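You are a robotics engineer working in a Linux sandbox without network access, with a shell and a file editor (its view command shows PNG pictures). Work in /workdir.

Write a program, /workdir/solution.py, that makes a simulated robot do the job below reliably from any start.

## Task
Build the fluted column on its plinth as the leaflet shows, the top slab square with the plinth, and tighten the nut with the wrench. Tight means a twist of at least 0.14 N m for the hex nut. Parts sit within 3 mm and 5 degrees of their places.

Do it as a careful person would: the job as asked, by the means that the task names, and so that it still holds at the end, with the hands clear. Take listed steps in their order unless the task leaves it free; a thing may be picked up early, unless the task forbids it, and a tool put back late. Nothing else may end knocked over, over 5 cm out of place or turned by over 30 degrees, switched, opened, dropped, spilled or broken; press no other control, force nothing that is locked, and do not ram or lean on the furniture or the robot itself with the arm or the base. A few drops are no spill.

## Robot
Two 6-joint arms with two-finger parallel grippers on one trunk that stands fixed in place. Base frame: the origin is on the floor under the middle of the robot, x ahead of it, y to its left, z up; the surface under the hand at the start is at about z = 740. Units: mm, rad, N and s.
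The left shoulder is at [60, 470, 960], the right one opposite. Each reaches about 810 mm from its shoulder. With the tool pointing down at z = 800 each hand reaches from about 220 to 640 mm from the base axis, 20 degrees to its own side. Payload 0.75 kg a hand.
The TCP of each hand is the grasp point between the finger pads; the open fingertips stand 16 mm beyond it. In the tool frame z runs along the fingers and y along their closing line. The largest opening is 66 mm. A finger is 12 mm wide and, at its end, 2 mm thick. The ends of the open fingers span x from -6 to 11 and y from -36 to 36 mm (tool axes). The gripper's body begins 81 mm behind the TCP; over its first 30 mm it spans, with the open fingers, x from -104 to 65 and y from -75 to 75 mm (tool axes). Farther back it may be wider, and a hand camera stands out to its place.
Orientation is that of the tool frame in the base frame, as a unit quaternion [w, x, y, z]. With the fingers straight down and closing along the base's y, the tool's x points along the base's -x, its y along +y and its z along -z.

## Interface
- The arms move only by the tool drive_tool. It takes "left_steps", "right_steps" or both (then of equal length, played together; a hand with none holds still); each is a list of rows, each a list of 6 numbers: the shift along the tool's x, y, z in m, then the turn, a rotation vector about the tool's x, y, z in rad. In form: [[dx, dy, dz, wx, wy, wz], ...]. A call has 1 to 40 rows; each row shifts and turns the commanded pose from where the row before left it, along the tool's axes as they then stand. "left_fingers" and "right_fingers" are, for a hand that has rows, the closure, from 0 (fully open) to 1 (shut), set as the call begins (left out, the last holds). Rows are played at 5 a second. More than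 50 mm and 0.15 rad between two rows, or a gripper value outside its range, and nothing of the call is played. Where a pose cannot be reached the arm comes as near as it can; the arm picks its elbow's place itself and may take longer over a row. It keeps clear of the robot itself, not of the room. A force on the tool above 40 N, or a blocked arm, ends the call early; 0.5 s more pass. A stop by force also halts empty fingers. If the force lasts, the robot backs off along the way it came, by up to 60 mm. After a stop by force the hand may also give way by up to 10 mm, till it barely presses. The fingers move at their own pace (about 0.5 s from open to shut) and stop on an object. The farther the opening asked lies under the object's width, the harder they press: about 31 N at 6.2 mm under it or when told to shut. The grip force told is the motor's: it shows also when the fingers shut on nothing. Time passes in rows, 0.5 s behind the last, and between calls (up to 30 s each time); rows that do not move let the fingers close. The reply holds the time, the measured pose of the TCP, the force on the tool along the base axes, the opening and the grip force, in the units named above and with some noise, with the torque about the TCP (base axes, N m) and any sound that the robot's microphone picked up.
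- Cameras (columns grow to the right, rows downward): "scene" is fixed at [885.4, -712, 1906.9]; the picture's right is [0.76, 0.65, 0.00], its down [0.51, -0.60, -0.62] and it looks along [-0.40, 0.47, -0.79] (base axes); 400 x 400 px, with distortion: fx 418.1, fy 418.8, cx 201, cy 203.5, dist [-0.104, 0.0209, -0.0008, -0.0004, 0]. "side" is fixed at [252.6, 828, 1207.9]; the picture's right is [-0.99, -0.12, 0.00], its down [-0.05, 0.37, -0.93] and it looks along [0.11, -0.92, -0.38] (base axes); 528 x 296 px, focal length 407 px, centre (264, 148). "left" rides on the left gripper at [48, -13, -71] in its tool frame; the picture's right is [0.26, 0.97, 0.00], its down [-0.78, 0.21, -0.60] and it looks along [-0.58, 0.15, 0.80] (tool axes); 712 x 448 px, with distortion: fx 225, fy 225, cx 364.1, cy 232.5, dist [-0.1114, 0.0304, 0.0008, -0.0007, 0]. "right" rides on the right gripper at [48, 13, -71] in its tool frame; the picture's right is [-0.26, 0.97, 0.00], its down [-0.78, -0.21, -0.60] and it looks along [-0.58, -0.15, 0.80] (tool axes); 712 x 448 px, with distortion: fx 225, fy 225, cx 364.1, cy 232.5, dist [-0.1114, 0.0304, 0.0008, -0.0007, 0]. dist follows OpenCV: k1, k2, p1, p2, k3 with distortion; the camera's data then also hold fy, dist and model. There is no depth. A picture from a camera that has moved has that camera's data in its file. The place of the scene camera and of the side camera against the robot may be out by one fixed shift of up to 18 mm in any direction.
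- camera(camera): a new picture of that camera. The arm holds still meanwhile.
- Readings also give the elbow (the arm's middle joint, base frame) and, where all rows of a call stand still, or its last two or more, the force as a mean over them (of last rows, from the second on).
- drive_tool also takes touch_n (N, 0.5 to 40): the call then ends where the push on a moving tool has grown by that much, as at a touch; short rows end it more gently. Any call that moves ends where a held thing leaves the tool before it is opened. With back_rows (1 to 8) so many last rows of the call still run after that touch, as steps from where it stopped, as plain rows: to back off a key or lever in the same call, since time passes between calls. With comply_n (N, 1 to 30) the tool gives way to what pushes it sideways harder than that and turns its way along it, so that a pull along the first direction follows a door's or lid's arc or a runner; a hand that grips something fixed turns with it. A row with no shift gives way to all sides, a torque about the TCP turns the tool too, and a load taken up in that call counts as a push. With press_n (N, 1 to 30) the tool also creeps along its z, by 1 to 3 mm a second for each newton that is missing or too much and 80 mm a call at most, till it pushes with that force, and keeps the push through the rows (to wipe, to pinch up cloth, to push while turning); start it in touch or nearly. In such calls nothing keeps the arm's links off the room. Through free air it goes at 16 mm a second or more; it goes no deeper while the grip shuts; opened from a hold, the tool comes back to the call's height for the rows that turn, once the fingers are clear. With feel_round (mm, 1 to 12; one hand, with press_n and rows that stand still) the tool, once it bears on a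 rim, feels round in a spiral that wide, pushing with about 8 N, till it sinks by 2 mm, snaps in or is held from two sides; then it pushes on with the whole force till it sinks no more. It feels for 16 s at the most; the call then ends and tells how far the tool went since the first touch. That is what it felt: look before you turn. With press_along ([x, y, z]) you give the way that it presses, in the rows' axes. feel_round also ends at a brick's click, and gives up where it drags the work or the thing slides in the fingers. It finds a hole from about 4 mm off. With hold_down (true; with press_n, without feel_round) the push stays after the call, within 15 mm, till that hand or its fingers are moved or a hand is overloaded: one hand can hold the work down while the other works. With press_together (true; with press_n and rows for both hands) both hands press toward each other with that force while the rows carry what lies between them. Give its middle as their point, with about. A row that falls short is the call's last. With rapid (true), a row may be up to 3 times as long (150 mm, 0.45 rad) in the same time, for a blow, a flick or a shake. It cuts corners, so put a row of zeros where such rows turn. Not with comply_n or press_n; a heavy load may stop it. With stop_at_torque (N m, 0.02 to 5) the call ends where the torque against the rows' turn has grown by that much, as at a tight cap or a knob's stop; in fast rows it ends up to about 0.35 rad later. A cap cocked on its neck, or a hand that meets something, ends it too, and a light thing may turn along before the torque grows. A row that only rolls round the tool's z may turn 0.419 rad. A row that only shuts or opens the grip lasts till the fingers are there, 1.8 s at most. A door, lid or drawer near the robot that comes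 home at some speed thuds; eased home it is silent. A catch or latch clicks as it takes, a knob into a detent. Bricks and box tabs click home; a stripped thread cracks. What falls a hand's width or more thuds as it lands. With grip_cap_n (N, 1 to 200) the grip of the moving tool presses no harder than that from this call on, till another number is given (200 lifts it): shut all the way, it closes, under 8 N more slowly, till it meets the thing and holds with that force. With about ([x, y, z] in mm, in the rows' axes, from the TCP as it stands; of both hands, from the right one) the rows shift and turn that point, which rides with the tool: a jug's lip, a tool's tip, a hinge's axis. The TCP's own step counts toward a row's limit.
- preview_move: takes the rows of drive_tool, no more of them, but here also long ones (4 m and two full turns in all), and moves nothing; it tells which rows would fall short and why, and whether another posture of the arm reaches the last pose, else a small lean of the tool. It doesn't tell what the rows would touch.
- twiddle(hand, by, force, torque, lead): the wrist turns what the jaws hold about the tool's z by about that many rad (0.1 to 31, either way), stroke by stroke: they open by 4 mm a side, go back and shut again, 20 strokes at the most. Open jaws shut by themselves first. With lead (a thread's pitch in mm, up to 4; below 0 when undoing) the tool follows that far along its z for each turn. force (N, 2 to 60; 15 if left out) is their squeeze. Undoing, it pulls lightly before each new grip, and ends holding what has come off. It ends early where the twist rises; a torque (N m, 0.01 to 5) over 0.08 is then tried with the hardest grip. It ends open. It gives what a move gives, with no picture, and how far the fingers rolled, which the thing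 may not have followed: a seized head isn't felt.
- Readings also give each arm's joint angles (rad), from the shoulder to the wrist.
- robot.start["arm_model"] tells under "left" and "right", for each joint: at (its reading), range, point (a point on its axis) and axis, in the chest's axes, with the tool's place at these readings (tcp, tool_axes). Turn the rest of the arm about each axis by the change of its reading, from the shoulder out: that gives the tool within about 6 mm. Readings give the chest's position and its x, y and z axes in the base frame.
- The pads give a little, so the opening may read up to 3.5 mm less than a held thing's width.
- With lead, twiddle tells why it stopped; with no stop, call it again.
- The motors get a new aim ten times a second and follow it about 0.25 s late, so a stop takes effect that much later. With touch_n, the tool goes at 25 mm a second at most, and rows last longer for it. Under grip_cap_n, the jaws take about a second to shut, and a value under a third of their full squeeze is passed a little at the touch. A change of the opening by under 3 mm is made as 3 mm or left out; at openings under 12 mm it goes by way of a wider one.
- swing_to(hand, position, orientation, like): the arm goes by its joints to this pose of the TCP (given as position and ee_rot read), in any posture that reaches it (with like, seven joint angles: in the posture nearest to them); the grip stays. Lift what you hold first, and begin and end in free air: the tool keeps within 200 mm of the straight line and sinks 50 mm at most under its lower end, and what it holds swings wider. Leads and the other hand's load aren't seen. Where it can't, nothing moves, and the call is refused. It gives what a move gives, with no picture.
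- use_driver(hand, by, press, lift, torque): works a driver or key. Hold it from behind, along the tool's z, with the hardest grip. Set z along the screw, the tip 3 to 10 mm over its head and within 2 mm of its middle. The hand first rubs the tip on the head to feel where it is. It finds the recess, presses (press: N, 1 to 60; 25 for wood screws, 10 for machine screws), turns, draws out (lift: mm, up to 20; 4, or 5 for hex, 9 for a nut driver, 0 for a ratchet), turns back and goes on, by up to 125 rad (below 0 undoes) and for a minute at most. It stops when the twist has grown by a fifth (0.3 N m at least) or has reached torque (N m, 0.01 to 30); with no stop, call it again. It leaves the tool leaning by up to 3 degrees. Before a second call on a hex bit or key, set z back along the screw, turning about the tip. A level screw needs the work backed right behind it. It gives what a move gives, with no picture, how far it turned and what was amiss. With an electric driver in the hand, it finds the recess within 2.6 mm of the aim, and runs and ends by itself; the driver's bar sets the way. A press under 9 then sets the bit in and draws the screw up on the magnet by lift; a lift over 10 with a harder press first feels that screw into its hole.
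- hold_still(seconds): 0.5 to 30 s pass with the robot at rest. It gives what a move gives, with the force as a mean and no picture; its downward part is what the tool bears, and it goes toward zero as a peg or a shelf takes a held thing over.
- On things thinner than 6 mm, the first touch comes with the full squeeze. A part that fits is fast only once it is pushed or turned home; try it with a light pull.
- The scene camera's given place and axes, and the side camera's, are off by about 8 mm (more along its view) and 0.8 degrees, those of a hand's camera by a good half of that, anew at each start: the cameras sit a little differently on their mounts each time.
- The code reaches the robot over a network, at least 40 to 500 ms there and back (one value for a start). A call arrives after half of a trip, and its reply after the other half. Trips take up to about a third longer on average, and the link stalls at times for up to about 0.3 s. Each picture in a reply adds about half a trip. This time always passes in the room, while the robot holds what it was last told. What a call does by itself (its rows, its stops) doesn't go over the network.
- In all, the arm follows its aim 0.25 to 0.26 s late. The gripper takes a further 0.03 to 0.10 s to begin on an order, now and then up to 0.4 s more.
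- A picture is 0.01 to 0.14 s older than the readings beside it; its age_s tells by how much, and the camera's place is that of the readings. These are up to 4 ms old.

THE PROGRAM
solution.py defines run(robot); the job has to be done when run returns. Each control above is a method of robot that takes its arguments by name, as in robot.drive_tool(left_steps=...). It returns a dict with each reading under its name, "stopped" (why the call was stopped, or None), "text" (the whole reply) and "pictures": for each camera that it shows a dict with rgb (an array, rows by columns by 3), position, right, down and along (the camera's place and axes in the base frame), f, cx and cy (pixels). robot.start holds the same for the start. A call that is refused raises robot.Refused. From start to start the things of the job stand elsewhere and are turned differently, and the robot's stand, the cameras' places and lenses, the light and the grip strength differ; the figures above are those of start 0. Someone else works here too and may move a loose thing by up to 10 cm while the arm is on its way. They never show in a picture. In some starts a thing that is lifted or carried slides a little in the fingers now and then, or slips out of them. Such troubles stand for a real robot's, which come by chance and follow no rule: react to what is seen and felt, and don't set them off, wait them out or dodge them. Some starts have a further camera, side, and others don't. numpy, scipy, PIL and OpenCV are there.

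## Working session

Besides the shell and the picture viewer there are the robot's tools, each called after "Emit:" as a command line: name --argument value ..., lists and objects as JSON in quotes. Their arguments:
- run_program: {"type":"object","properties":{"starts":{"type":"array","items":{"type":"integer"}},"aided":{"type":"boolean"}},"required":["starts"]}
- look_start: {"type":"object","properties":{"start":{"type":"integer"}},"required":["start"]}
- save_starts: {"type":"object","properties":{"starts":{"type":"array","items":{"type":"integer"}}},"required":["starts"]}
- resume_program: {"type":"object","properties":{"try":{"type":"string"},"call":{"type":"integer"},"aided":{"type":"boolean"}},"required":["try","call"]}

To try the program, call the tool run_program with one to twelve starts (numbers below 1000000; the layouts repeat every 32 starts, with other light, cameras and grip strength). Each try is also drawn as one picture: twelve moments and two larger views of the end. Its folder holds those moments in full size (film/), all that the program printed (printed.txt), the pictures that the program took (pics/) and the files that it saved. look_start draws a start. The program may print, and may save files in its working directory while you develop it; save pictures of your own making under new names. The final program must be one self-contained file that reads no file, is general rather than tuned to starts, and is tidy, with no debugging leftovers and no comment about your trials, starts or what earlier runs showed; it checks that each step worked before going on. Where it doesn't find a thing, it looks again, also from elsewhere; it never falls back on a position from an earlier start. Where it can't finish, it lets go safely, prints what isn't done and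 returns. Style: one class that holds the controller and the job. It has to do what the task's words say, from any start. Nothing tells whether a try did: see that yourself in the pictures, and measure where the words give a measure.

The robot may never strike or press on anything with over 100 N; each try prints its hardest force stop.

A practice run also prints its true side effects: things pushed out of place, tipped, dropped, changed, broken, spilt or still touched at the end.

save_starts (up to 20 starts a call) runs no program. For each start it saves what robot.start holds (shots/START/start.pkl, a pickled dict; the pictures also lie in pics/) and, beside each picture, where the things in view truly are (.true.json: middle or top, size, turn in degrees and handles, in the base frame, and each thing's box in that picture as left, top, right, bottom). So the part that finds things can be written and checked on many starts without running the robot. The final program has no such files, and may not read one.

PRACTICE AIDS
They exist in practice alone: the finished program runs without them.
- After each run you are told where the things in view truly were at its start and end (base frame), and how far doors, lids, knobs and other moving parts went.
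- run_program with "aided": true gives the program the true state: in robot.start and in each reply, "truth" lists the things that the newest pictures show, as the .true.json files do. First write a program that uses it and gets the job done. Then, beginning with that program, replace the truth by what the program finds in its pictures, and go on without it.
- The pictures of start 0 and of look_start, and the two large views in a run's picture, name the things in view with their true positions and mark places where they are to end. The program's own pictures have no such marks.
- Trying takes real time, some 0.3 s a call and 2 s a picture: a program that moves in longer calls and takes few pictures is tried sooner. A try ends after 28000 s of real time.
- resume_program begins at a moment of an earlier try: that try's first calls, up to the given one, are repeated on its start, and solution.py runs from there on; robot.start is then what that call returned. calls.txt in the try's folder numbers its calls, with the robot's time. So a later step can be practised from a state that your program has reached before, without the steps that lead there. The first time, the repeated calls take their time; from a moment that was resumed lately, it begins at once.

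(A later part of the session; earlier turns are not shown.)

```bash
cd /workdir; cat src/25_mesh.py src/30_parts.py
```

```text
# ---------------------------------------------------------------- shapes, and fitting them to pictures

def loft(sections, closed=False):
    """Triangles over anticlockwise outlines that run from below, round the outside, upward."""
    sections = np.array(sections, float)
    count, n = sections.shape[:2]
    k = np.arange(n)
    triangles = []
    for a in range(count if closed else count - 1):
        low, high = a * n, (a + 1) % count * n
        triangles += [np.c_[low + k, low + (k + 1) % n, high + (k + 1) % n], np.c_[low + k, high + (k + 1) % n, high + k]]
    if not closed:
        fan = np.c_[np.zeros(n - 2, int), k[1:-1], k[2:]]
        triangles += [fan[:, ::-1], fan + (count - 1) * n]
    return sections.reshape(-1, 3), np.vstack(triangles)


def at_height(outline, z):
    return np.c_[outline, np.full(len(outline), z)]


def circle(radius, count=48, phase=0.0):
    angles = np.arange(count) * 2 * np.pi / count + phase
    return radius * np.c_[np.cos(angles), np.sin(angles)]


def block(x0, x1, y0, y1, z0, z1):
    return loft([at_height([(x0, y0), (x1, y0), (x1, y1), (x0, y1)], z) for z in (z0, z1)])


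def turned(profile, closed=True, count=48, phase=0.0):
    return loft([at_height(circle(r, count, phase), z) for r, z in profile], closed)


def pierced(corners, radius, height, per_side):
    """A plate with these corners and a round hole in its middle."""
    corners = np.array(corners, float)
    rim = np.vstack([np.linspace(a, b, per_side, endpoint=False) for a, b in zip(corners, np.roll(corners, -1, 0))])
    hole = circle(radius, len(rim), np.arctan2(*rim[per_side // 2, ::-1]) - np.pi / len(corners))
    return loft([at_height(hole, 0), at_height(rim, 0), at_height(rim, height), at_height(hole, height)], closed=True)


def make_mesh(*parts):
    """Joins lofts and lists each edge with the two triangles beside it."""
    starts = np.cumsum([0] + [len(points) for points, _ in parts])
    points = np.vstack([points for points, _ in parts])
    triangles = np.vstack([part[1] + start for part, start in zip(parts, starts)])
    a, b, c = points[triangles].transpose(1, 0, 2)
    normals = unit(np.cross(b - a, c - a))
    ends = np.sort(triangles[:, [0, 1, 1, 2, 2, 0]].reshape(-1, 2), axis=1)
    order = np.lexsort(ends.T)
    sides = (order // 3).reshape(-1, 2)
    return Record(points=points, triangles=triangles, normals=normals, edges=ends[order[::2]], sides=sides,
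                  sharp=(normals[sides[:, 0]] * normals[sides[:, 1]]).sum(1) < np.cos(deg(38)),
                  middle=(points.min(0) + points.max(0)) / 2, radius=np.linalg.norm(np.ptp(points, axis=0)) / 2)


def hidden_by(mesh, pose, eye, points, slack=1.2):
    """Which points (base frame) the mesh at this pose hides from the eye."""
    back = inv(pose)
    eye, rays = apply(back, eye), apply(back, points) - apply(back, eye)
    lengths = np.linalg.norm(rays, axis=1)
    near = np.linalg.norm(np.cross(rays, mesh.middle - eye), axis=1) < mesh.radius * lengths
    hidden = np.zeros(len(points), bool)
    if near.any():
        a, b, c = (mesh.points[mesh.triangles] - eye).transpose(1, 0, 2)
        facing = (a * mesh.normals).sum(1) < 0
        a, b, c, normals, rays = a[facing], b[facing], c[facing], mesh.normals[facing], rays[near]
        through = (rays @ np.cross(a, b).T <= 0) & (rays @ np.cross(b, c).T <= 0) & (rays @ np.cross(c, a).T <= 0)
        before = (rays @ normals.T) * (1 - slack / lengths[near])[:, None] < (a * normals).sum(1)
        hidden[near] = (through & before).any(1)
    return hidden


def visible_edges(view, mesh, pose, spacing=4.0, blockers=()):
    """Points (the mesh's axes) about spacing pixels apart on the outline and the creases that the view shows."""
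    eye = apply(inv(pose), view.eye)
    start, stop = mesh.points[mesh.edges[:, 0]], mesh.points[mesh.edges[:, 1]]
    facing = np.einsum("nkj,nj->nk", mesh.normals[mesh.sides], unit(eye - start))
    outline = (facing[:, 0] > 0) != (facing[:, 1] > 0)
    chosen = np.nonzero(outline | (mesh.sharp & (facing.min(1) > 0.08)))[0]
    pixels = view.project(apply(pose, mesh.points))
    lengths = np.minimum(np.linalg.norm(np.diff(pixels[mesh.edges[chosen]], axis=1)[:, 0], axis=1), 900) / spacing
    ends = np.cumsum(lengths)
    marks = np.arange(0.5, ends[-1] if len(ends) else 0)
    index = np.searchsorted(ends, marks)
    edge, share = chosen[index], 1 - (ends[index] - marks) / lengths[index]
    points = start[edge] + (stop - start)[edge] * share[:, None]
    world = apply(pose, points)
    pixels = view.project(world)
    keep = view.shows(pixels, 4)
    for other, place in [(mesh, pose)] + list(blockers):
        keep[keep] = ~hidden_by(other, place, view.eye, world[keep])
    edge, share, points, world, pixels = edge[keep], share[keep], points[keep], world[keep], pixels[keep]
    along = unit(view.project(world + 0.5 * unit(stop - start)[edge] @ pose[:3, :3].T) - pixels)
    across = along[:, ::-1] * [1, -1]
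    outward = view.project(world + 0.5 * mesh.normals[mesh.sides[edge]].sum(1) @ pose[:3, :3].T) - pixels
    across *= np.where((across * outward).sum(1) < 0, -1, 1)[:, None]
    return Record(points=points, pixels=pixels, across=across, outline=outline[edge], edge=edge, share=share)


def sample(image, pixels):
    flat = np.ascontiguousarray(pixels.reshape(-1, 2), np.float32)
    padded = np.resize(flat, (-(-len(flat) // 512), 512, 2)) if len(flat) else np.zeros((1, 1, 2), np.float32)
    values = cv2.remap(image, padded, None, cv2.INTER_LINEAR, borderMode=cv2.BORDER_REPLICATE)
    return values.reshape(-1, *image.shape[2:])[:len(flat)].reshape(pixels.shape[:-1] + image.shape[2:])


def edge_profiles(view, edges, reach):
    """Strength (0 to 1) of the picture's edges across each point, every half pixel out to reach."""
    offsets = np.arange(-reach - 1, reach + 1.25, 0.5)
    along = edges.across[:, ::-1] * [1, -1]
    lines = edges.pixels[:, None] + edges.across[:, None] * offsets[:, None]
    colour = sum(sample(view.tones, lines + along[:, None] * step) for step in (-1.3, 0, 1.3)) / 3
    change = np.linalg.norm(colour[:, 4:] - colour[:, :-4], axis=2)
    return offsets[2:-2], change


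def edge_candidates(view, edges, reach, count=4):
    """For each point the places (pixels across) and weights of the few clearest edges near it."""
    offsets, change = edge_profiles(view, edges, reach)
    left, middle, right = change[:, :-2], change[:, 1:-1], change[:, 2:]
    peaks = np.where((middle > left) & (middle >= right), middle, 0)
    places = offsets[1:-1] + 0.25 * (right - left) / np.maximum(2 * middle - left - right, 1e-6) * (peaks > 0)
    best = np.argsort(-peaks, axis=1)[:, :count]
    strength = np.take_along_axis(peaks, best, 1) ** 2
    return np.take_along_axis(places, best, 1), strength / (strength + CLEAR_EDGE ** 2)


CLEAR_EDGE = 0.09


def nearest_edges(places, weights, predicted, spread):
    """Soft choice among each point's candidates: the miss in pixels and how much it counts."""
    miss = places - predicted[:, None]
    belief = weights * np.exp(-0.5 * (miss / spread) ** 2)
    total = belief.sum(1)
    return (belief * miss).sum(1) / (total + 1e-9), total / (total + 0.25), belief.max(1)


def fit_pose(mesh, pose, views, spread, reaches=(6, 3), blockers=(), spacing=4.0, carrier=None):
    """Moves the mesh until its edges lie on the pictures' edges.

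    spread: how far (mm, rad, in the mesh's own axes) the pose may be off, or a matrix of six such ways.
    With a carrier, the pose is in that hand's axes.
    The score (0 to 1) is the share of its visible edges that the pictures bear out."""
    spread = np.diag(spread) if np.ndim(spread) == 1 else spread
    change, score, normal, count = np.zeros(6), 0.0, np.eye(6), 0
    for reach in reaches:
        slopes, places, weights = [], [], []
        for view in views:
            here = (view.tools[carrier] if carrier else np.eye(4)) @ pose @ twist_pose(spread @ change)
            other = OTHER[view.hand]
            edges = visible_edges(view, mesh, here, spacing, [*blockers, (hand_mesh(round(view.widths[other])), view.tools[other])])
            if len(edges.points):
                moved = [view.project(apply(here, edges.points + 0.2 * axis)) - edges.pixels for axis in np.eye(3)]
                slope = np.einsum("knj,nj->nk", moved, edges.across) / 0.2
                slopes.append(np.c_[slope, np.cross(edges.points, slope)] @ spread)
                found = edge_candidates(view, edges, reach)
                places.append(found[0])
                weights.append(found[1])
        if not slopes:
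            break
        slope, places, weights, step = np.vstack(slopes), np.vstack(places), np.vstack(weights), np.zeros(6)
        for width in np.geomspace(reach * 0.55, max(0.7, reach * 0.2), 7):
            miss, counts, _ = nearest_edges(places, weights, slope @ step, width)
            weighted = slope.T * counts / (2.0 * width ** 2 + 1)
            normal = weighted @ slope + np.eye(6)
            step += np.linalg.solve(normal, weighted @ miss - change - step)
        change += step
        score, count = nearest_edges(places, weights, slope @ step, 0.9)[2].mean(), len(slope)
    return Record(pose=pose @ twist_pose(spread @ change), score=score, count=count,
                  doubt=np.sqrt(np.diag(spread @ np.linalg.inv(normal) @ spread.T)))


def spread_about(pivot, spread):
    """The matrix for fit_pose of a spread that is given in the axes of pivot, a pose in the mesh's own."""
    R, arm = pivot[:3, :3], np.cross(pivot[:3, 3], pivot[:3, :3].T).T
    return np.block([[R, arm], [np.zeros((3, 3)), R]]) * spread


def joined(things, pose):
    """One mesh, in the axes of this pose, of several (mesh, pose)."""
    return make_mesh(*[(apply(inv(pose) @ place, mesh.points), mesh.triangles) for mesh, place in things])


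def best_fit(mesh, poses, views, spread, blockers=(), carrier=None):
    """The best of the fits that start from these poses."""
    rough = [fit_pose(mesh, pose, views, spread, (12, 6, 3), blockers, 7.0, carrier) for pose in poses]
    return fit_pose(mesh, max(rough, key=lambda fit: fit.score).pose, views, spread, (4, 3), blockers, 4.0, carrier)


# ---------------------------------------------------------------- the parts

@functools.lru_cache(maxsize=None)
def hand_mesh(width):
    return make_mesh(*[loft(finger_sections(width, side)) for side in (-1, 1)], block(-24, 24, -75, 75, -110, -75),
                     block(-35, 35, -35, 35, -220, -110))


def placed(part, pose):
    return apply(pose, part[0]), part[1]


def bulge(reach, radius):
    return [(reach - radius * (1 - np.cos(a)), radius * (1 + np.sin(a))) for a in np.linspace(-np.pi / 2, np.pi / 2, 9)]


STAVE_LENGTH, COLLAR, STAVE_HALF = 162.0, 125.3, 6.3
SHAFT_OUTLINE = np.array([(0, 11.4), (0, -11.4), (9.7, -15.6), (11.3, -10.6), (12.3, -5.3), (12.6, 0), (12.3, 5.3),
                          (11.3, 10.6), (9.7, 15.6)]) - [STAVE_HALF, 0]
TENON_OUTLINE = np.array([(0, 11.4), (0, -11.4), (7, -14.4), (8.45, -9.8), (9.35, -4.9), (9.65, 0), (9.35, 4.9),
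                          (8.45, 9.8), (7, 14.4)]) - [STAVE_HALF, 0]
PLINTH_TOP, STEP_TOP, BOSS_TOP, ROD_TOP, SLOT_RADIUS = 23.6, 27.6, 47.0, 210.0, 35.3
TENON_TOP, COLLAR_TOP = STEP_TOP + STAVE_LENGTH, STEP_TOP + COLLAR
NUT_HEIGHT, NUT_HALF, HEAD_HEIGHT = 6.5, 6.5, 5.8
HANDLE = rot_z(deg(166.2)) @ shift(y=2.9)
ROUND = 16
BOARD, BOARD_TOP, RAIL_TOP, PEG = shift(-155, 22.5), 5.0, 17.0, shift(-130, -45)


def spanner_mesh():
    """The origin is where the nut sits in the open jaw, whose mouth faces along x."""
    outer = [(8.8, 7.5), (7.2, 10.5), (2.9, 13.1), (-3.3, 13.9), (-9.5, 12.2), (-15, 5.8), (-16.5, -3), (-12.5, -10.8),
             (-6.3, -14.8), (0.4, -14.7), (5.8, -11.9), (9.4, -7.6)]
    inner = [(9, 6.6), (6, 6.6), (2, 6.6), (-2, 6.6), (-4.8, 6.6), (-7.9, 2.8), (-7.9, -2.8), (-5.2, -6.6), (-3, -6.6),
             (1, -6.6), (6, -6.6), (9.4, -6.6)]
    head = loft([[(*i, 0), (*i, HEAD_HEIGHT), (*o, HEAD_HEIGHT), (*o, 0)] for i, o in zip(inner, outer)])
    handle = loft([[(x, -w, 2.2), (x, w, 2.2), (x, w, 4.6), (x, -w, 4.6)] for x, w in ((15, 9), (33, 6.9), (142, 5.6))])
    eye = turned([(6.7, 1), (10.2, 1), (10.2, 7.4), (6.7, 7.4)], count=20)
    return make_mesh(head, placed(handle, HANDLE), placed(eye, HANDLE @ shift(151.8)))


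def plinth_mesh():
    corner = 1 / np.cos(np.pi / 8)
    boss = turned([(28.4 * corner, STEP_TOP), (28.4 * corner, 42), (26.2 * corner, BOSS_TOP - 0.3)], False, 8, np.pi / 8)
    rod = turned([(3.7, BOSS_TOP), (3.7, 192.9), (4, 193), (4, ROD_TOP - 1), (3, ROD_TOP)], False, 16)
    strips = [placed(block(60.5, 74.7, -52, 52, 1, 15.2), rot_z(k * np.pi / 2)) for k in range(4)]
    return make_mesh(block(-60.2, 60.2, -60.2, 60.2, 1, PLINTH_TOP), turned([(41.2, PLINTH_TOP), (41.2, STEP_TOP)], False),
                     boss, rod, *strips)


def grasps(point, closing, width, steepest, cost=0.0, beyond=0.0):
    """Holds with the fingertips' lowest corner level with this point, the tool leaning about the closing line."""
    holds = []
    for lean, flip in itertools.product(deg(np.arange(-steepest, steepest + 1, 10)), (-1, 1)):
        tip = (frame(point, -UP, np.multiply(closing, flip)) @ shift(z=-TIP_HALF * abs(np.sin(lean))) @ rot_y(lean)
               @ shift(z=beyond * abs(np.sin(lean))))
        holds.append(Record(tool=tip @ shift(*-TIP), width=width, lean=lean, cost=cost + 0.6 * lean ** 2 + 0.8 * max(lean - 0.3, 0)))
    return holds


def ring_kind(name, mesh, inner, outer, height, level, rounding=None, turns=ROUND):
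    rim = circle((inner + outer) / 2, 20)
    balls = np.c_[at_height(rim, height / 2), np.full(20, np.hypot(outer - inner, height) / 2)]
    body = solid(shift(z=height / 2), (outer, outer, height / 2), outer if rounding is None else rounding, outer - inner)
    return Record(name=name, mesh=mesh, solids=[body], balls=balls, height=height, turns=turns, inner=inner, outer=outer,
                  level=level, grasps=grasps(((inner + outer) / 2, 0, level), (1, 0, 0), outer - inner, 50))


# turns: in how many ways a part can lie turned about its z and look the same.
BASE_RING = ring_kind("base ring", make_mesh(turned([(42.3, 0), *bulge(57.8, 7.7), (49.2, 15.5), (49.2, 19.6), (42.3, 19.6)])),
                      42.3, 57.8, 20.0, 6.5)
NECK_RING = ring_kind("neck ring", make_mesh(turned([(39.4, 0), *bulge(49.4, 4.7), (39.4, 9.4)])), 39.4, 49.4, 10.0, 3.0)
FLARED_RING = ring_kind("flared ring", make_mesh(turned([(39.3, 0), (45.5, 0), (55, 13.5), (55, 15.8), (39.3, 15.8)])),
                        39.3, 55.0, 16.0, 9.0)
SLAB = ring_kind("top slab", make_mesh(pierced(circle(57.2 * np.sqrt(2), 4, -np.pi / 4), 39.3, 14, 12)),
                 39.3, 57.2, 14.0, 6.0, rounding=0.0, turns=4)
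SLAB.balls = np.vstack([SLAB.balls, np.c_[circle(66, 4, np.pi / 4), [7] * 4, [16] * 4]])
SLAB_TOP = COLLAR_TOP + NECK_RING.height + FLARED_RING.height + SLAB.height
STAVE = Record(
    name="stave", height=STAVE_LENGTH, turns=1,
    mesh=make_mesh(loft([at_height(SHAFT_OUTLINE, 0), at_height(SHAFT_OUTLINE, COLLAR),
                         at_height(TENON_OUTLINE, COLLAR + 0.2), at_height(TENON_OUTLINE, STAVE_LENGTH)])),
    solids=[solid(shift(z=COLLAR / 2), (STAVE_HALF, 14.8, COLLAR / 2), 3), solid(shift(-1.5, 0, 143.6), (4.8, 12.8, 18.4), 1)],
    balls=np.array([(0, y, z, 9) for y in (-7, 7) for z in np.linspace(8, 154, 8)], float),
    grasps=grasps((-1.5, 0, 152), (1, 0, 0), 9.6, 70) + grasps((0.7, 0, 152), (0, 1, 0), 28.8, 80, cost=1.5, beyond=3.5))
STRAP = Record(
    name="strap", height=5.0, turns=2, mesh=make_mesh(pierced([(52, -14), (52, 14), (-52, 14), (-52, -14)], 4.3, 4.8, 4)),
    solids=[solid(shift(z=2.5), (52, 14, 2.5))],
    balls=np.array([(x, y, 2.5, 7.5) for x in np.linspace(-45, 45, 6) for y in (-7, 7)]),
    grasps=grasps((0, 0, 0.6), (0, 1, 0), 28.0, 50))
NUT = Record(
    name="nut", height=NUT_HEIGHT, turns=6, solids=[solid(shift(z=3.2), (7, 7, 3.2), 7)], balls=np.array([(0, 0, 3.2, 7.0)]),
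    mesh=make_mesh(pierced(circle(NUT_HALF / np.cos(np.pi / 6), 6, -np.pi / 6), 4, NUT_HEIGHT - 0.2, 4)),
    grasps=grasps((0, 0, 1.0), (1, 0, 0), 2 * NUT_HALF, 50))
SPANNER = Record(
    name="spanner", height=HEAD_HEIGHT, turns=1, mesh=spanner_mesh(),
    solids=[solid(shift(-3.5, 0, 3), (13.5, 14.5, 3), 13), solid(HANDLE @ shift(88, 0, 3.5), (74, 7, 3))],
    balls=np.c_[apply(HANDLE, [(x, 0, 3.5) for x in np.linspace(0, 152, 9)]), [15, 10, 8, 8, 8, 8, 8, 8, 11]],
    grasps=grasps(apply(HANDLE, (72, 0, -1.5)), HANDLE[:3, 1], 12.5, 50))
PLINTH = Record(
    name="plinth", turns=4, mesh=plinth_mesh(),
    solids=[solid(shift(z=7), (75, 75, 7), 25), solid(shift(z=PLINTH_TOP / 2), (60, 60, PLINTH_TOP / 2)),
            solid(shift(z=BOSS_TOP / 2), (27.8, 27.8, BOSS_TOP / 2), 22), solid(shift(z=ROD_TOP / 2), (4, 4, ROD_TOP / 2), 4)])
HOLDERS = [solid(BOARD, (45, 92.5, BOARD_TOP)), solid(PEG, (4.7, 4.7, 18.5), 4.7), solid(PEG, (2.2, 2.2, 23), 2.2),
           solid(shift(-155, 10), (42.5, 5, RAIL_TOP)), solid(shift(-155, 90), (42.5, 5, RAIL_TOP))]
FURNITURE = [solid(shift(450, 0, TABLE - 50), (900, 1100, 50)), solid(shift(-50, 0, 790), (245, 700, 48))]
```

```bash
cd /workdir; cat src/50_ctrl.py
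```

```text
# ---------------------------------------------------------------- the controller and the job

class Trouble(Exception):
    """A step that did not work out."""


class Part:
    """A thing of the job: where it is, or how it sits in a hand; fitted is its place in the column, once it is there."""

    def __init__(self, kind, pose):
        self.kind, self.pose, self.in_hand, self.fitted = kind, pose, None, None


STILL = [0.0] * 6
LIFT, TAKE_PLAY, PUT_PLAY = 25.0, 6.5, 2.5
AWKWARD = 6.0
SMALLEST_STEP = deg([0.10, 0.06, 0.14, 0.3, 0.25, 0.3])
LANDING_SPREAD = deg([0.06, 0.04, 0.08, 0.18, 0.15, 0.15])
# Poses of the left hand, mirrored for the right: x, y, z, the way it leans, how far, and its roll (degrees).
PARK = (300, 400, 1100, -15, 15, 0)
SURVEY = [(260, 570, 1050, -75, 35, 75), (460, 520, 1110, 120, 0, 135), (370, 440, 1070, 90, 15, -180),
          (520, 80, 1080, -90, 50, 0), (260, 160, 1080, -15, 55, 180), (250, 70, 1060, -15, 5, 15),
          (620, 220, 1070, -45, 30, 180), (580, 480, 1080, -60, 30, -135), (550, 480, 1080, -75, 65, 180),
          (390, 350, 1110, -30, 40, 180)]
UNSEEN = [solid(shift(450, 0, 850), (900, 1100, 110)), solid(shift(800, 0, 850), (230, 1100, 165))]


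def posture(hand, x, y, z, way, lean, roll):
    s = SIDE[hand]
    return inverse(hand, shift(x, y * s, z) @ rot_z(deg(way) * s) @ rot_y(-deg(lean)) @ rot_z(deg(roll) * s) @ DOWN)


def alike(kind, pose):
    return [pose @ rot_z(2 * np.pi * k / kind.turns) for k in range(kind.turns)]


def level_at(pose):
    """The base's axes at this pose's origin, as a pose in its own axes."""
    return inv(pose) @ shift(*pose[:3, 3])


def rows_between(poses):
    return [(pose_twist(inv(A) @ B) / [1000, 1000, 1000, 1, 1, 1]).tolist() for A, B in zip(poses, poses[1:])]


class ColumnBuilder:
    """Moves the two arms, looks through their cameras and builds the column."""

    def __init__(self, robot):
        self.robot = robot
        self.reply = robot.start
        self.rng = np.random.default_rng(0)
        self.errors = {hand: np.zeros(12) for hand in SIDE}
        self.command = {hand: self.read_joints(hand) for hand in SIDE}
        self.adrift = {hand: True for hand in SIDE}
        self.lag = {hand: np.zeros((2, 6)) for hand in SIDE}
        self.rising = {hand: np.zeros(6, bool) for hand in SIDE}
        self.held = {hand: None for hand in SIDE}
        self.parts, self.fixtures = [], UNSEEN
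        self.local = np.eye(4)

    # ------------------------------------------------------------ readings

    def read_joints(self, hand):
        """The motors' angles, from the joint readings and the finer reading of the tool's pose."""
        q = np.delete(np.array(self.reply[hand + "_joint angles"], float), 2)
        w, x, y, z = self.reply[hand + "_ee_rot"]
        T = forward(hand, q)
        miss = np.r_[self.reply[hand + "_position"] - T[:3, 3],
                     (Rotation.from_quat([x, y, z, w]) * Rotation.from_matrix(T[:3, :3].T)).as_rotvec()]
        weight = np.array([10, 10, 10, 1500, 1500, 1500.0])
        J = jacobian(hand, q) * weight[:, None]
        return q + np.linalg.solve(J.T @ J + 1200.0 ** 2 * np.eye(6), J.T @ (miss * weight))

    def joints(self, hand):
        return self.read_joints(hand) + self.errors[hand][:6]

    def tool(self, hand):
        return forward(hand, self.joints(hand))

    def width(self, hand):
        return float(self.reply[hand + "_width"])

    # ------------------------------------------------------------ motion

    def rest_error(self, hand, q, rising):
        """Where a joint comes to rest against its command, after rising or falling to q."""
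        lever = 0.42 * np.sin(q[1] + 0.196) + 0.3 * np.sin(q[1] + q[2])
        down = deg([0.12, 3.7 * lever - 0.25, 0.4, 0.25, 0.35, 0.28]) + self.lag[hand][0]
        up = deg([-0.14, 1.7 * lever - 1.5, -0.4, -0.2, -0.15, -0.3]) + self.lag[hand][1]
        return np.where(rising, up, down)

    def rows_through(self, hand, commands):
        """Rows of drive_tool from the present command through these commands, split where they are too long."""
        rows, last = [], self.command[hand]
        for q in commands:
            length, angle = gap(forward(hand, last), forward(hand, q))
            count = int(max(length / 46, angle / 0.14, np.abs(q - last).max() / 0.3)) + 1
            poses = [forward(hand, last + (q - last) * k / count) for k in range(count + 1)]
            rows += rows_between(poses)
            last = q
        return rows

    def play(self, hand, commands, rest=0, **options):
        """Plays commanded joint angles; False if the arm was stopped or fell short."""
        rows = self.rows_through(hand, commands) + [STILL] * rest
        for first in range(0, len(rows), 40):
            self.reply = self.robot.drive_tool(**{hand + "_steps": rows[first:first + 40]}, **options)
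            if self.reply["stopped"] or any("out of reach" in key for key in self.reply):
                self.command[hand], self.adrift[hand] = self.read_joints(hand), True
                return False
        if len(commands):
            self.command[hand] = commands[-1]
        return True

    def commands_for(self, hand, path):
        """Commands under which the joints, with their friction, pass through these true angles."""
        commands, last, command = [], self.joints(hand), self.command[hand]
        rising, moved = self.rising[hand].copy(), np.zeros(6, bool)
        for q in path:
            going = np.abs(q - last) > np.where(moved & (rising == (q > last)), 1e-9, SMALLEST_STEP / 2)
            rising, moved, last = np.where(going, q > last, rising), moved | going, np.where(going, q, last)
            command = np.where(going, q - self.errors[hand][:6] - self.rest_error(hand, q, rising), command)
            commands.append(np.clip(command, JOINT_LOW + 0.01, JOINT_HIGH - 0.01))
        return commands, rising, moved

    def track(self, hand, path, rest=0, learn=True, **options):
        """Moves through true joint angles, one a row, and learns how far the joints lag."""
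        commands, rising, moved = self.commands_for(hand, path)
        self.rising[hand] = rising
        if not self.play(hand, commands, rest, **options):
            return False
        if learn:
            miss = np.clip(self.joints(hand) - path[-1], -deg(0.8), deg(0.8))
            self.lag[hand][rising.astype(int), np.arange(6)] += 0.7 * miss * moved
        return True

    def timed(self, hand, waypoints, room):
        """Joint angles a row apart along the waypoints: slow at each corner and where room is scarce."""
        path = []
        for a, b in zip(waypoints, waypoints[1:]):
            shares = np.linspace(0, 1, int(np.abs(b - a) @ JOINT_LEVERS / 8) + 3)
            Q = a + (b - a) * shares[:, None]
            points = body_points(hand, Q, room.balls)[0]
            stride = np.linalg.norm(np.diff(points, axis=0), axis=2).max(1)
            along = np.cumsum(stride) - stride / 2
            R = batch_frames(hand, Q)[2]
            angle = np.linalg.norm(np.diff(R, axis=0), axis=(1, 2)) / np.sqrt(2)
            speed = np.minimum(np.clip(room.clearance(Q)[1:] * 1.1, 12, 44), 5 + 3.2 * np.sqrt(np.minimum(along, stride.sum() - along)))
            clock = np.r_[0, np.cumsum(np.maximum(stride / speed, angle / 0.13) + 1e-6)]
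            path += [a + (b - a) * share for share in np.interp(np.linspace(0, clock[-1], int(clock[-1]) + 2)[1:], clock, shares)]
        return path

    def standing(self, without=(), sunk=0.0):
        """The solids of everything that stands or lies about, the table and its fixtures sunk by so much."""
        return moved(FURNITURE + self.fixtures, shift(z=-sunk)) + [
            s for part in self.parts if part not in without and part not in self.held.values() for s in moved(part.kind.solids, part.pose)]

    def room(self, hand):
        other, balls = OTHER[hand], hand_balls(hand, self.width(hand))
        solids = self.standing() + arm_solids(other, self.joints(other), self.width(other))
        load, other_load = self.held[hand], self.held[other]
        if load:
            balls = np.vstack([balls, np.c_[apply(load.in_hand, load.kind.balls[:, :3]), load.kind.balls[:, 3]]])
        if other_load:
            solids += moved(other_load.kind.solids, self.tool(other) @ other_load.in_hand)
        return Room(hand, balls, solids)

    def allowed(self, hand, path):
        """Whether the robot itself would follow these true joint angles."""
        picks = path[::-(-len(path) // 38)] + path[-1:]
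        poses = [forward(hand, q) for q in [self.command[hand]] + self.commands_for(hand, picks)[0]]
        return "every row is in reach" in self.robot.preview_move(**{hand + "_steps": rows_between(poses)})

    def travel(self, hand, goal, rest=2):
        """Goes to these true joint angles by a way that is clear of everything known."""
        for margin in 28, 36, 18, 10:
            if self.adrift[hand]:
                self.anchor(hand)
            room = self.room(hand)
            waypoints = room.path(self.joints(hand), goal, self.rng, margin)
            path = self.timed(hand, waypoints, room) if waypoints else None
            if path and self.allowed(hand, path):
                if self.track(hand, path, rest):
                    return
                raise Trouble(f"the {hand} arm was stopped on its way: {self.reply['stopped']}")
        raise Trouble(f"the {hand} arm found no way")

    def park(self, hand):
        if np.abs(self.joints(hand) - posture(hand, *PARK)).max() > 0.1:
            self.travel(hand, posture(hand, *PARK), rest=0)

    def slide(self, hand, *poses, speed=8.0, rest=0, **options):
        """Moves the tool straight from pose to pose, speed mm a row; False if it was stopped on the way."""
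        way = [self.tool(hand)]
        for T in poses:
            length, angle = gap(way[-1], T)
            count = int(max(length / speed, angle / (0.012 * speed))) + 1
            shares = np.linspace(0, 1, count + 1)[1:]
            if count > 2:
                shares = np.r_[shares[:-1], 1 - 0.35 / count, 1]
            way += [between(way[-1], T, share) for share in shares]
        path = inverse(hand, np.array(way))
        if np.isnan(path).any() or np.abs(np.diff(path, axis=0)).max() > 1.5:
            raise Trouble(f"the {hand} arm cannot reach that far")
        return self.track(hand, list(path[1:]), rest, **options)

    def settle(self, hand, T, focus, allowed, tries=10):
        """Nudges single joints until a frame on the tool is where tool pose T has it; returns what is still amiss.

        allowed: how far (mm, degrees) it may be off along and about its own axes."""
        weight = 1 / np.r_[allowed[:3], deg(allowed[3:])]
        for attempt in range(tries + 1):
            q = self.joints(hand)
            now = forward(hand, q) @ focus
            miss = pose_twist(inv(now) @ T @ focus)
            if np.linalg.norm(miss * weight) < 1.3 + 0.09 * attempt or attempt == tries:
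                return miss
            J = jacobian(hand, q)
            J[:3] += np.cross(J[3:].T, now[:3, 3] - forward(hand, q)[:3, 3]).T
            J, miss = np.vstack([now[:3, :3].T @ J[:3], now[:3, :3].T @ J[3:]]) * weight[:, None], miss * weight
            choices = []
            for chosen in map(np.array, itertools.product([False, True], repeat=6)):
                if chosen.any():
                    part = J[:, chosen]
                    step = np.zeros(6)
                    step[chosen] = np.linalg.solve(part.T @ part + 1000 * np.eye(chosen.sum()), part.T @ miss)
                    step = np.where(chosen, np.sign(step) * np.maximum(np.abs(step), SMALLEST_STEP), 0)
                    choices.append((((miss - J @ step) ** 2).sum() + ((J * LANDING_SPREAD * chosen) ** 2).sum(), step))
            if not self.track(hand, [q + min(choices, key=lambda choice: choice[0])[1]], rest=1):
                raise Trouble(f"the {hand} arm was stopped: {self.reply['stopped']}")

    def fingers(self, hand, width, rest=1, **options):
        """Opens or shuts the fingers to this width; 0 grips."""
        self.play(hand, [], rest, **{hand + "_fingers": float(np.clip(1 - width / OPEN, 0, 1))}, **options)

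    def anchor(self, hand):
        """Swings to where the arm already is, which makes its command known exactly."""
        q = self.read_joints(hand)
        q = q - self.rest_error(hand, q, np.zeros(6, bool))
        T = forward(hand, q)
        x, y, z, w = Rotation.from_matrix(T[:3, :3]).as_quat()
        self.reply = self.robot.swing_to(hand=hand, position=T[:3, 3].tolist(), orientation=[w, x, y, z],
                                         like=np.insert(q, 2, 0.0).tolist())
        self.command[hand], self.adrift[hand] = q, False

    # ------------------------------------------------------------ looking

    def picture(self, hand):
        shot = self.robot.camera(camera=hand)["pictures"][hand]
        return View(hand, shot, {h: self.read_joints(h) for h in SIDE}, {h: self.width(h) for h in SIDE}, self.errors)

    def tour(self, stops):
        """Pictures of the whole table from above, by each hand in turn."""
        views = []
        for hand in SIDE:
            self.park(OTHER[hand])
            for stop in stops:
                try:
                    self.travel(hand, posture(hand, *stop))
                except Trouble:
                    continue
                views.append(self.picture(hand))
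            self.park(hand)
        return views

    def calibrate(self):
        for hand in SIDE:
            q, rise = self.joints(hand), np.clip(1090 - self.tool(hand)[2, 3], 10, 150) / 520
            self.track(hand, list(np.linspace(q, q + np.array([0, -1.4, 0.9, 0, 0.2, 0]) * rise, 8)[1:]), learn=False)
        views = self.tour(SURVEY)
        self.errors, agreeing = calibrate_arms(views)
        if agreeing < 300:
            raise Trouble("the pictures do not tell how the arms stand")
        for view in views:
            view.adopt(self.errors)
        return views

    def vantage(self, hand, point, distance, elevation=(20, 60), way=None, keep_off=(), unlike=()):
        """Joint angles from which this hand's camera sees the point well; None if there are none.

        way: the favoured direction from the point to the camera; unlike: eyes whose directions add little."""
        count, s = 1500, SIDE[hand]
        axes = turns(2, self.rng.uniform(0, 2 * np.pi, count)) @ turns(1, deg(90 + self.rng.uniform(*elevation, count)))
        sight = axes[:, :, 2]
        eyes = point - sight * distance * self.rng.uniform(0.9, 1.6, (count, 1))
        poses = np.tile(np.eye(4), (count, 1, 1))
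        poses[:, :3, :3] = (axes @ turns(2, self.rng.uniform(-np.pi, np.pi, count)) @ turns(1, deg(17.0) * np.ones(count))
                            @ turns(0, self.rng.uniform(-0.3, 0.3, count) + 0.08 * s))
        poses[:, :3, 3] = eyes - poses[:, :3, :3] @ MOUNT[hand][:3, 3]
        Q = inverse(hand, poses)
        spare = ease(Q)
        cost = (np.where(spare > 0.08, 0.1 / (np.abs(spare) + 0.01), np.inf) + 1.5 * np.linalg.norm(eyes - point, axis=1) / distance
                + np.nan_to_num(np.abs(Q - self.joints(hand))) @ JOINT_LEVERS / 1500)
        if way is not None:
            cost += 1.5 * (sight @ unit(way))
        for eye in unlike:
            cost += 3 * np.maximum(sight @ unit(point - eye), 0) ** 4
        best = np.argsort(cost)[:250]
        best = best[np.isfinite(cost[best])]
        if not len(best):
            return None
        room = self.room(hand)
        room.solids += list(keep_off)
        lines = point - sight[best, None] * np.linspace(24, distance * 0.8, 16)[:, None]
        cost = (cost[best] + np.where(room.clearance(Q[best], 31) > 30, 0, np.inf)
                + 3 * (clearances(lines, 0.0, room.solids, 5).min(1) < 3))
        return Q[best[cost.argmin()]] if np.isfinite(cost.min()) else None

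    def look_at(self, hand, point, distance, **wishes):
        """Takes this hand to a vantage and a picture from there; None if it finds none."""
        for attempt in range(3):
            q = self.vantage(hand, np.array(point, float), distance * 1.25 ** attempt, **wishes)
            if q is not None:
                try:
                    self.travel(hand, q)
                    return self.picture(hand)
                except Trouble:
                    pass
        return None

    def blockers(self, without=()):
        return [(part.kind.mesh, part.pose) for part in self.parts if part not in without and part not in self.held.values()]
```

```bash
cd /workdir; cat src/60_carry.py src/70_job.py
```

```text
    # ------------------------------------------------------------ planning a carry

    def loose(self, kind=None):
        return [part for part in self.parts if (kind is None or part.kind is kind) and part.fitted is None]

    def takes(self, part, ignoring=()):
        """Stations for taking a part from where it lies."""
        solids = self.standing([part, *ignoring], sunk=4) + moved(part.kind.solids, part.pose)
        return [Station(hand, part.kind, [shift(z=LIFT) @ pose, pose], solids, TAKE_PLAY)
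                for hand in SIDE for pose in alike(part.kind, part.pose)]

    def puts(self, part, ways, ignoring=()):
        """Stations for bringing a part along one of these ways, each a list of its poses and an extra cost."""
        solids, balls = self.standing([part, *ignoring], sunk=4), part.kind.balls
        loose = [s for other in self.loose() if other not in (part, *ignoring) for s in moved(other.kind.solids, other.pose)]
        return [Station(hand, part.kind, way, solids, PUT_PLAY, extra) for way, extra in ways for hand in SIDE
                if clearances(apply(way[1], balls[:, :3]), balls[:, 3], loose, 9).min() > 4]

    def free_spots(self, part, away):
        """Bare places on the table for a part, at least that far from the plinth, each with a cost for being cramped."""
        spots = at_height(self.bare, self.plinth.pose[2, 3])
        radius = np.linalg.norm(part.kind.mesh.points[:, :2], axis=1).max()
        solids = self.standing([part])[1:]
        room = np.minimum(clearances(spots + 6 * UP, radius, solids, 90), 0.6 * clearances(spots + 120 * UP, radius, solids, 150))
        keep = (room > 22) & (np.linalg.norm(spots - self.plinth.pose[:3, 3], axis=1) > away)
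        keep &= self.bare_margin > radius + 20
        return zip(spots[keep], 60 / room[keep])

    def staged(self, part, takes, puts=None, away=140, ignoring=()):
        """The cheapest carry to a bare place, from which another grasp leads on to one of the puts."""
        kind, solids = part.kind, self.standing([part, *ignoring], sunk=4)
        own = np.array([hold.cost for hold in kind.grasps])
        ends = [cheapest(stations, len(own)) for stations in (takes, puts) if stations is not None]
        if not all(np.isfinite(list(end.values())).any() for end in ends):
            return None
        options = []
        for (spot, cramped), yaw in itertools.product(self.free_spots(part, away), np.arange(0, 360 / kind.turns, 30)):
            rest = shift(*spot) @ rot_z(deg(yaw))
            around = solids + moved(kind.solids, rest)
            stops = [Station(hand, kind, [shift(z=LIFT) @ pose] * 2 + [pose], around, TAKE_PLAY)
                     for hand in SIDE for pose in alike(kind, rest)]
            bound = sum(min((stop.bound + end[stop.hand] + own).min() for stop in stops) for end in ends)
            options.append((bound + cramped, cramped, stops))
        best = None
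        for bound, cramped, stops in sorted(options, key=lambda option: option[0])[:60]:
            if bound + 0.7 >= (best.cost if best else np.inf):
                break
            legs = [best_carry(takes, stops, 60)] + ([best_carry(stops, puts, 60)] if puts else [])
            if all(legs) and sum(leg.cost for leg in legs) + cramped < (best.cost if best else np.inf):
                best = legs[0]
                best.cost, best.staged = sum(leg.cost for leg in legs) + cramped, True
        return best

    def route(self, part, ways, ignoring=(), regrip=1.5):
        """The next carry that gets a part onto one of these ways, or nearer to that; None if there is none."""
        takes, puts = self.takes(part, ignoring), self.puts(part, ways, ignoring)
        direct = best_carry(takes, puts)
        if not puts or (direct and direct.cost < AWKWARD + regrip):
            return direct
        staged = self.staged(part, takes, puts, ignoring=ignoring)
        return staged if staged and (not direct or staged.cost + regrip < direct.cost) else direct

    def in_the_way(self, part, ways):
        """A loose part that has to go before this one can be carried."""
        ends = np.array([part.pose[:3, 3], ways[0][0][-1][:3, 3]])
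        near = sorted((other for other in self.loose() if other is not part),
                      key=lambda other: np.linalg.norm(ends - other.pose[:3, 3] - other.kind.height / 2 * UP, axis=1).min() - other.kind.height)[:5]
        for group in itertools.chain(*(itertools.combinations(near, count) for count in (1, 2)), [near]):
            if self.route(part, ways, group, regrip=np.inf):
                return group
        raise Trouble(f"there is no way to carry the {part.kind.name}")

    # ------------------------------------------------------------ carrying

    def sight(self, view):
        """How far the column so far seems moved in this picture, by what is left of the arm's errors."""
        column = [(part.kind.mesh, part.pose) for part in self.parts if part.fitted is not None]
        others = [(part.kind.mesh, view.tools[hand] @ part.in_hand) for hand, part in self.held.items() if part]
        others += [(part.kind.mesh, part.pose) for part in self.loose() if part.in_hand is None]
        pivot = self.on_plinth(np.clip(view.eye[2] - TABLE - 100, 0, ROD_TOP))
        fit = fit_pose(joined(column, pivot), pivot, [view], [1.5, 1.5, 1.0, 0.002, 0.002, 0.003], (7, 4, 2.5), others)
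        return fit.pose @ inv(pivot) if fit.score > 0.3 and fit.count > 40 else np.eye(4)

    def check(self, part, views, spread, least=0.35):
        """Fits a part's pose to close pictures, which have to show it there."""
        fit = fit_pose(part.kind.mesh, part.pose, views, spread, (8, 4, 3), self.blockers([part]))
        if fit.score < least:
            raise Trouble(f"the {part.kind.name} is not where it was expected")
        part.pose = fit.pose
        return fit

    def take(self, part, carry):
        """Picks the part up, after a close look at it."""
        hand, hold = carry.hand, carry.grasp
        self.park(OTHER[hand])
        self.fingers(hand, hold.width + 2 * TAKE_PLAY)
        part.pose = carry.start
        self.travel(hand, inverse(hand, part.pose @ hold.tool @ shift(z=-BACK_OFF)))
        self.check(part, [self.picture(hand)], spread_about(level_at(part.pose), [1.5, 1.5, 0.5, 0.003, 0.003, 0.03]))
        T = part.pose @ hold.tool
        self.slide(hand, T @ shift(z=-18), rest=1)
        self.settle(hand, T @ shift(z=-18), shift(*TIP), [2.5, 1.5, 3, 2, 2, 2], tries=3)
        self.slide(hand, T, speed=5, rest=1)
        self.settle(hand, T, shift(*TIP), [0.9, 0.6, 0.7, 1, 1.5, 1.2])
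        self.fingers(hand, 0, rest=2)
        if not -4.5 < self.width(hand) - hold.width < 4:
            raise Trouble(f"the {part.kind.name} is not between the fingers")
        part.in_hand = inv(self.tool(hand)) @ part.pose
        part.in_hand[1, 3] -= apply(part.in_hand @ hold.tool, TIP)[1]
        part.fitted, self.held[hand] = None, part
        self.slide(hand, shift(z=LIFT) @ self.tool(hand))

    def gauge(self, hand, within=0.8):
        """Finds how the load sits in the fingers; the other hand looks too if it has slid and the own camera leaves doubt."""
        part, views = self.held[hand], [self.picture(hand)]
        mesh, expected, others = part.kind.mesh, part.in_hand, self.blockers()
        pivot = inv(expected) @ shift(*TIP)
        loosely = spread_about(pivot, [1.5, 0.7, 2.0, 0.06, 0.06, 0.06])
        slid = [expected @ pivot @ twist_pose(step * sign) @ inv(pivot) for step in np.diag([0, 0, 5, 0.15, 0.15, 0.15])[2:] for sign in (-1, 1)]
        firm = fit_pose(mesh, expected, views, spread_about(pivot, [0.6, 0.5, 0.6, 0.025, 0.004, 0.025]), (8, 4, 3), others, carrier=hand)
        fit = best_fit(mesh, [expected] + slid, views, loosely, others, hand)
        fit = firm if firm.score > max(0.45, fit.score - 0.03) else fit
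        part.in_hand = fit.pose
        self.local = self.sight(views[0])
        for attempt in range(2):
            if fit is firm or (fit.score > 0.45 and fit.doubt[:2].max() < within):
                break
            view = self.look_at(OTHER[hand], apply(self.tool(hand) @ fit.pose, mesh.middle * 0.5), 130 + mesh.radius / 2,
                                unlike=[view.eye for view in views])
            if view:
                view.move(self.local @ inv(self.sight(view)))
                views.append(view)
                fit = best_fit(mesh, [fit.pose, expected] + slid, views, loosely, others, hand)
                part.in_hand = fit.pose
        if fit.score < 0.3:
            raise Trouble(f"the {part.kind.name} is not to be seen in the hand")
        if part.kind.turns == ROUND:
            part.in_hand = part.in_hand @ rot_z(heading(inv(part.in_hand) @ expected))
        return fit

    def guide(self, hand, pose, allowed, speed=5.0, tries=10):
        """Brings the load straight to this pose; returns what is still amiss, in its own axes."""
        part = self.held[hand]
        T = self.local @ pose @ inv(part.in_hand)
        if not self.slide(hand, T, speed=speed, rest=1):
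            raise Trouble(f"the {part.kind.name} met something: {self.reply['stopped']}")
        return self.settle(hand, T, part.in_hand, allowed, tries)

    def fetch(self, part, carry):
        """Takes the part to the second pose of its way and finds how it sits in the hand."""
        hand = carry.hand
        self.take(part, carry)
        self.travel(hand, inverse(hand, carry.way[0] @ inv(part.in_hand)))
        if gap(*carry.way[:2])[0] > 1:
            self.slide(hand, carry.way[1] @ inv(part.in_hand), speed=14, rest=2)
        self.gauge(hand)

    def let_go(self, hand, resting):
        """Opens the fingers a little, backs them off the load, and returns how far from that pose it has come to rest."""
        part, released = self.held[hand], inv(self.local) @ self.tool(hand) @ self.held[hand].in_hand
        self.fingers(hand, self.width(hand) + 2 * PUT_PLAY + 2, rest=3)
        part.pose, part.in_hand, self.held[hand] = resting, None, None
        self.slide(hand, self.tool(hand) @ shift(z=-BACK_OFF), speed=7, rest=2)
        view = self.picture(hand)
        view.move(inv(self.sight(view)))
        starts = [between(resting, released, share) for share in np.linspace(0, 1, int(gap(resting, released)[0] / 7) + 1)]
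        fit = best_fit(part.kind.mesh, starts, [view], [1.2, 1.2, 1.5, 0.012, 0.012, 0.04], self.blockers([part]))
        if fit.score < 0.3:
            raise Trouble(f"the {part.kind.name} did not stay where it was put")
        part.pose = fit.pose
        return pose_twist(inv(resting) @ fit.pose)

    def set_down(self, part, carry):
        self.fetch(part, carry)
        self.local = np.eye(4)
        self.guide(carry.hand, shift(z=4) @ carry.way[-1], [3, 3, 0.8, 0.5, 0.5, 3])
        self.guide(carry.hand, carry.way[-1], [3, 3, 1.0, 0.8, 0.8, 3], speed=2, tries=2)
        self.let_go(carry.hand, carry.way[-1])

    def set_aside(self, group):
        for part in group:
            carry = self.staged(part, self.takes(part), away=260)
            if carry:
                return self.set_down(part, carry)
        raise Trouble(f"the {group[0].kind.name} is in the way")

    def bring(self, part, ways):
        """Fetches a part onto one of these ways, clearing the way or changing the grasp first where need be."""
        regrip = 1.5
        for attempt in range(5):
            carry = self.route(part, ways, regrip=regrip)
            if not carry:
                self.set_aside(self.in_the_way(part, ways))
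            elif carry.staged:
                self.set_down(part, carry)
                regrip += 5
            else:
                self.fetch(part, carry)
                return carry
        raise Trouble(f"the {part.kind.name} could not be fetched")

    # ------------------------------------------------------------ the steps of the job

    def on_plinth(self, z):
        return self.plinth.pose @ shift(z=z)

    def fit_base_ring(self):
        part = self.loose(BASE_RING)[0]
        carry = self.bring(part, [([seat @ shift(z=z) for z in (205, 32, 110, 7, 3)], 0)
                                  for seat in alike(BASE_RING, self.on_plinth(PLINTH_TOP))])
        seat = carry.way[-1] @ shift(z=-3)
        self.guide(carry.hand, seat @ shift(z=6.5), [0.5, 0.5, 0.8, 0.7, 0.7, 5])
        self.guide(carry.hand, seat @ shift(z=2), [1.0, 1.0, 1.0, 1.5, 1.5, 5], speed=3, tries=2)
        self.let_go(carry.hand, seat)
        part.fitted = seat

    def slot(self, k):
        return self.plinth.pose @ rot_z(k * np.pi / 4) @ shift(SLOT_RADIUS, 0, STEP_TOP)

    def fit_stave(self):
        staves = self.loose(STAVE)
        slots = [slot for slot in map(self.slot, range(8)) if all(gap(part.pose, slot)[0] > 8 for part in self.parts)]
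        ways = [[([slot @ shift(22, 0, 34)] * 2 + [slot @ shift(-0.8, 0, 21.5), slot @ shift(-0.6, 0, drop)], extra)
                 for drop, extra in ((3, 0), (10, 1))] for slot in slots]
        puts = [self.puts(staves[0], way, ignoring=staves) for way in ways]
        ideal = np.array([carry_costs(self.takes(part, ignoring=staves), puts) for part in staves])
        puts = [self.puts(Part(STAVE, None), way) for way in ways]
        present = np.array([carry_costs(self.takes(part), puts) for part in staves])
        i, j = min(zip(*linear_sum_assignment(ideal + 0.3 * present)), key=lambda pair: present[pair] - 0.5 * ideal[pair])
        carry = self.bring(staves[i], ways[j])
        self.guide(carry.hand, carry.way[2] @ shift(6), [2, 1.0, 1.5, 0.6, 0.8, 2], tries=3)
        self.guide(carry.hand, carry.way[2], [0.7, 0.7, 1.2, 0.4, 0.5, 1.2], speed=3)
        self.guide(carry.hand, carry.way[3], [1.5, 0.6, 1.5, 0.5, 0.6, 1.5], speed=3, tries=6)
        self.let_go(carry.hand, slots[j])
        staves[i].fitted = slots[j]

    def fit_top_ring(self, kind, seat_height):
        """Slips a ring over the tenons like a lid, the side away from the fingers first, and lets it slide home."""
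        part, depth = self.loose(kind)[0], min(kind.level - 0.7, 5)
        ways = [([top @ shift(z=32), top @ shift(z=9), top @ shift(-1.8, 0, 1.0) @ rot_y(-deg(5)),
                  top @ shift(0, 0, -1.8) @ rot_y(-deg(5)), top @ shift(1.2, 0, -depth - 2) @ rot_y(-deg(3))], 0)
                for top in alike(kind, self.on_plinth(TENON_TOP))]
        carry = self.bring(part, ways)
        seat = carry.way[1] @ shift(z=seat_height - TENON_TOP - 9)
        self.guide(carry.hand, shift(z=4) @ carry.way[2], [0.8, 0.6, 1.0, 0.7, 1, 2])
        self.guide(carry.hand, carry.way[2], [0.8, 0.4, 0.8, 0.7, 1, 2], speed=2)
        self.guide(carry.hand, carry.way[3], [0.8, 0.6, 0.8, 1, 1, 2], speed=2, tries=3)
        self.guide(carry.hand, carry.way[4], [0.8, 0.8, 0.8, 1, 1, 2], speed=2, tries=3)
        self.let_go(carry.hand, seat)
        part.fitted = seat

    def fit_strap(self):
        part = self.loose(STRAP)[0]
        ways = [([seat @ shift(z=z) for z in (30, 21, 8, 1)], 0) for seat in alike(STRAP, self.on_plinth(SLAB_TOP) @ rot_z(np.pi / 2))]
        carry = self.bring(part, ways)
        seat = carry.way[-1] @ shift(z=-1)
        self.guide(carry.hand, seat @ shift(z=ROD_TOP - SLAB_TOP + 1.5), [0.4, 0.4, 0.7, 1, 1, 1])
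        self.guide(carry.hand, seat @ shift(z=11), [1, 1, 1, 1, 1, 1], speed=2, tries=2)
        self.guide(carry.hand, seat @ shift(z=1), [1.2, 1.2, 1, 1, 1, 1], speed=3, tries=4)
        self.let_go(carry.hand, seat)
        part.fitted = seat
```

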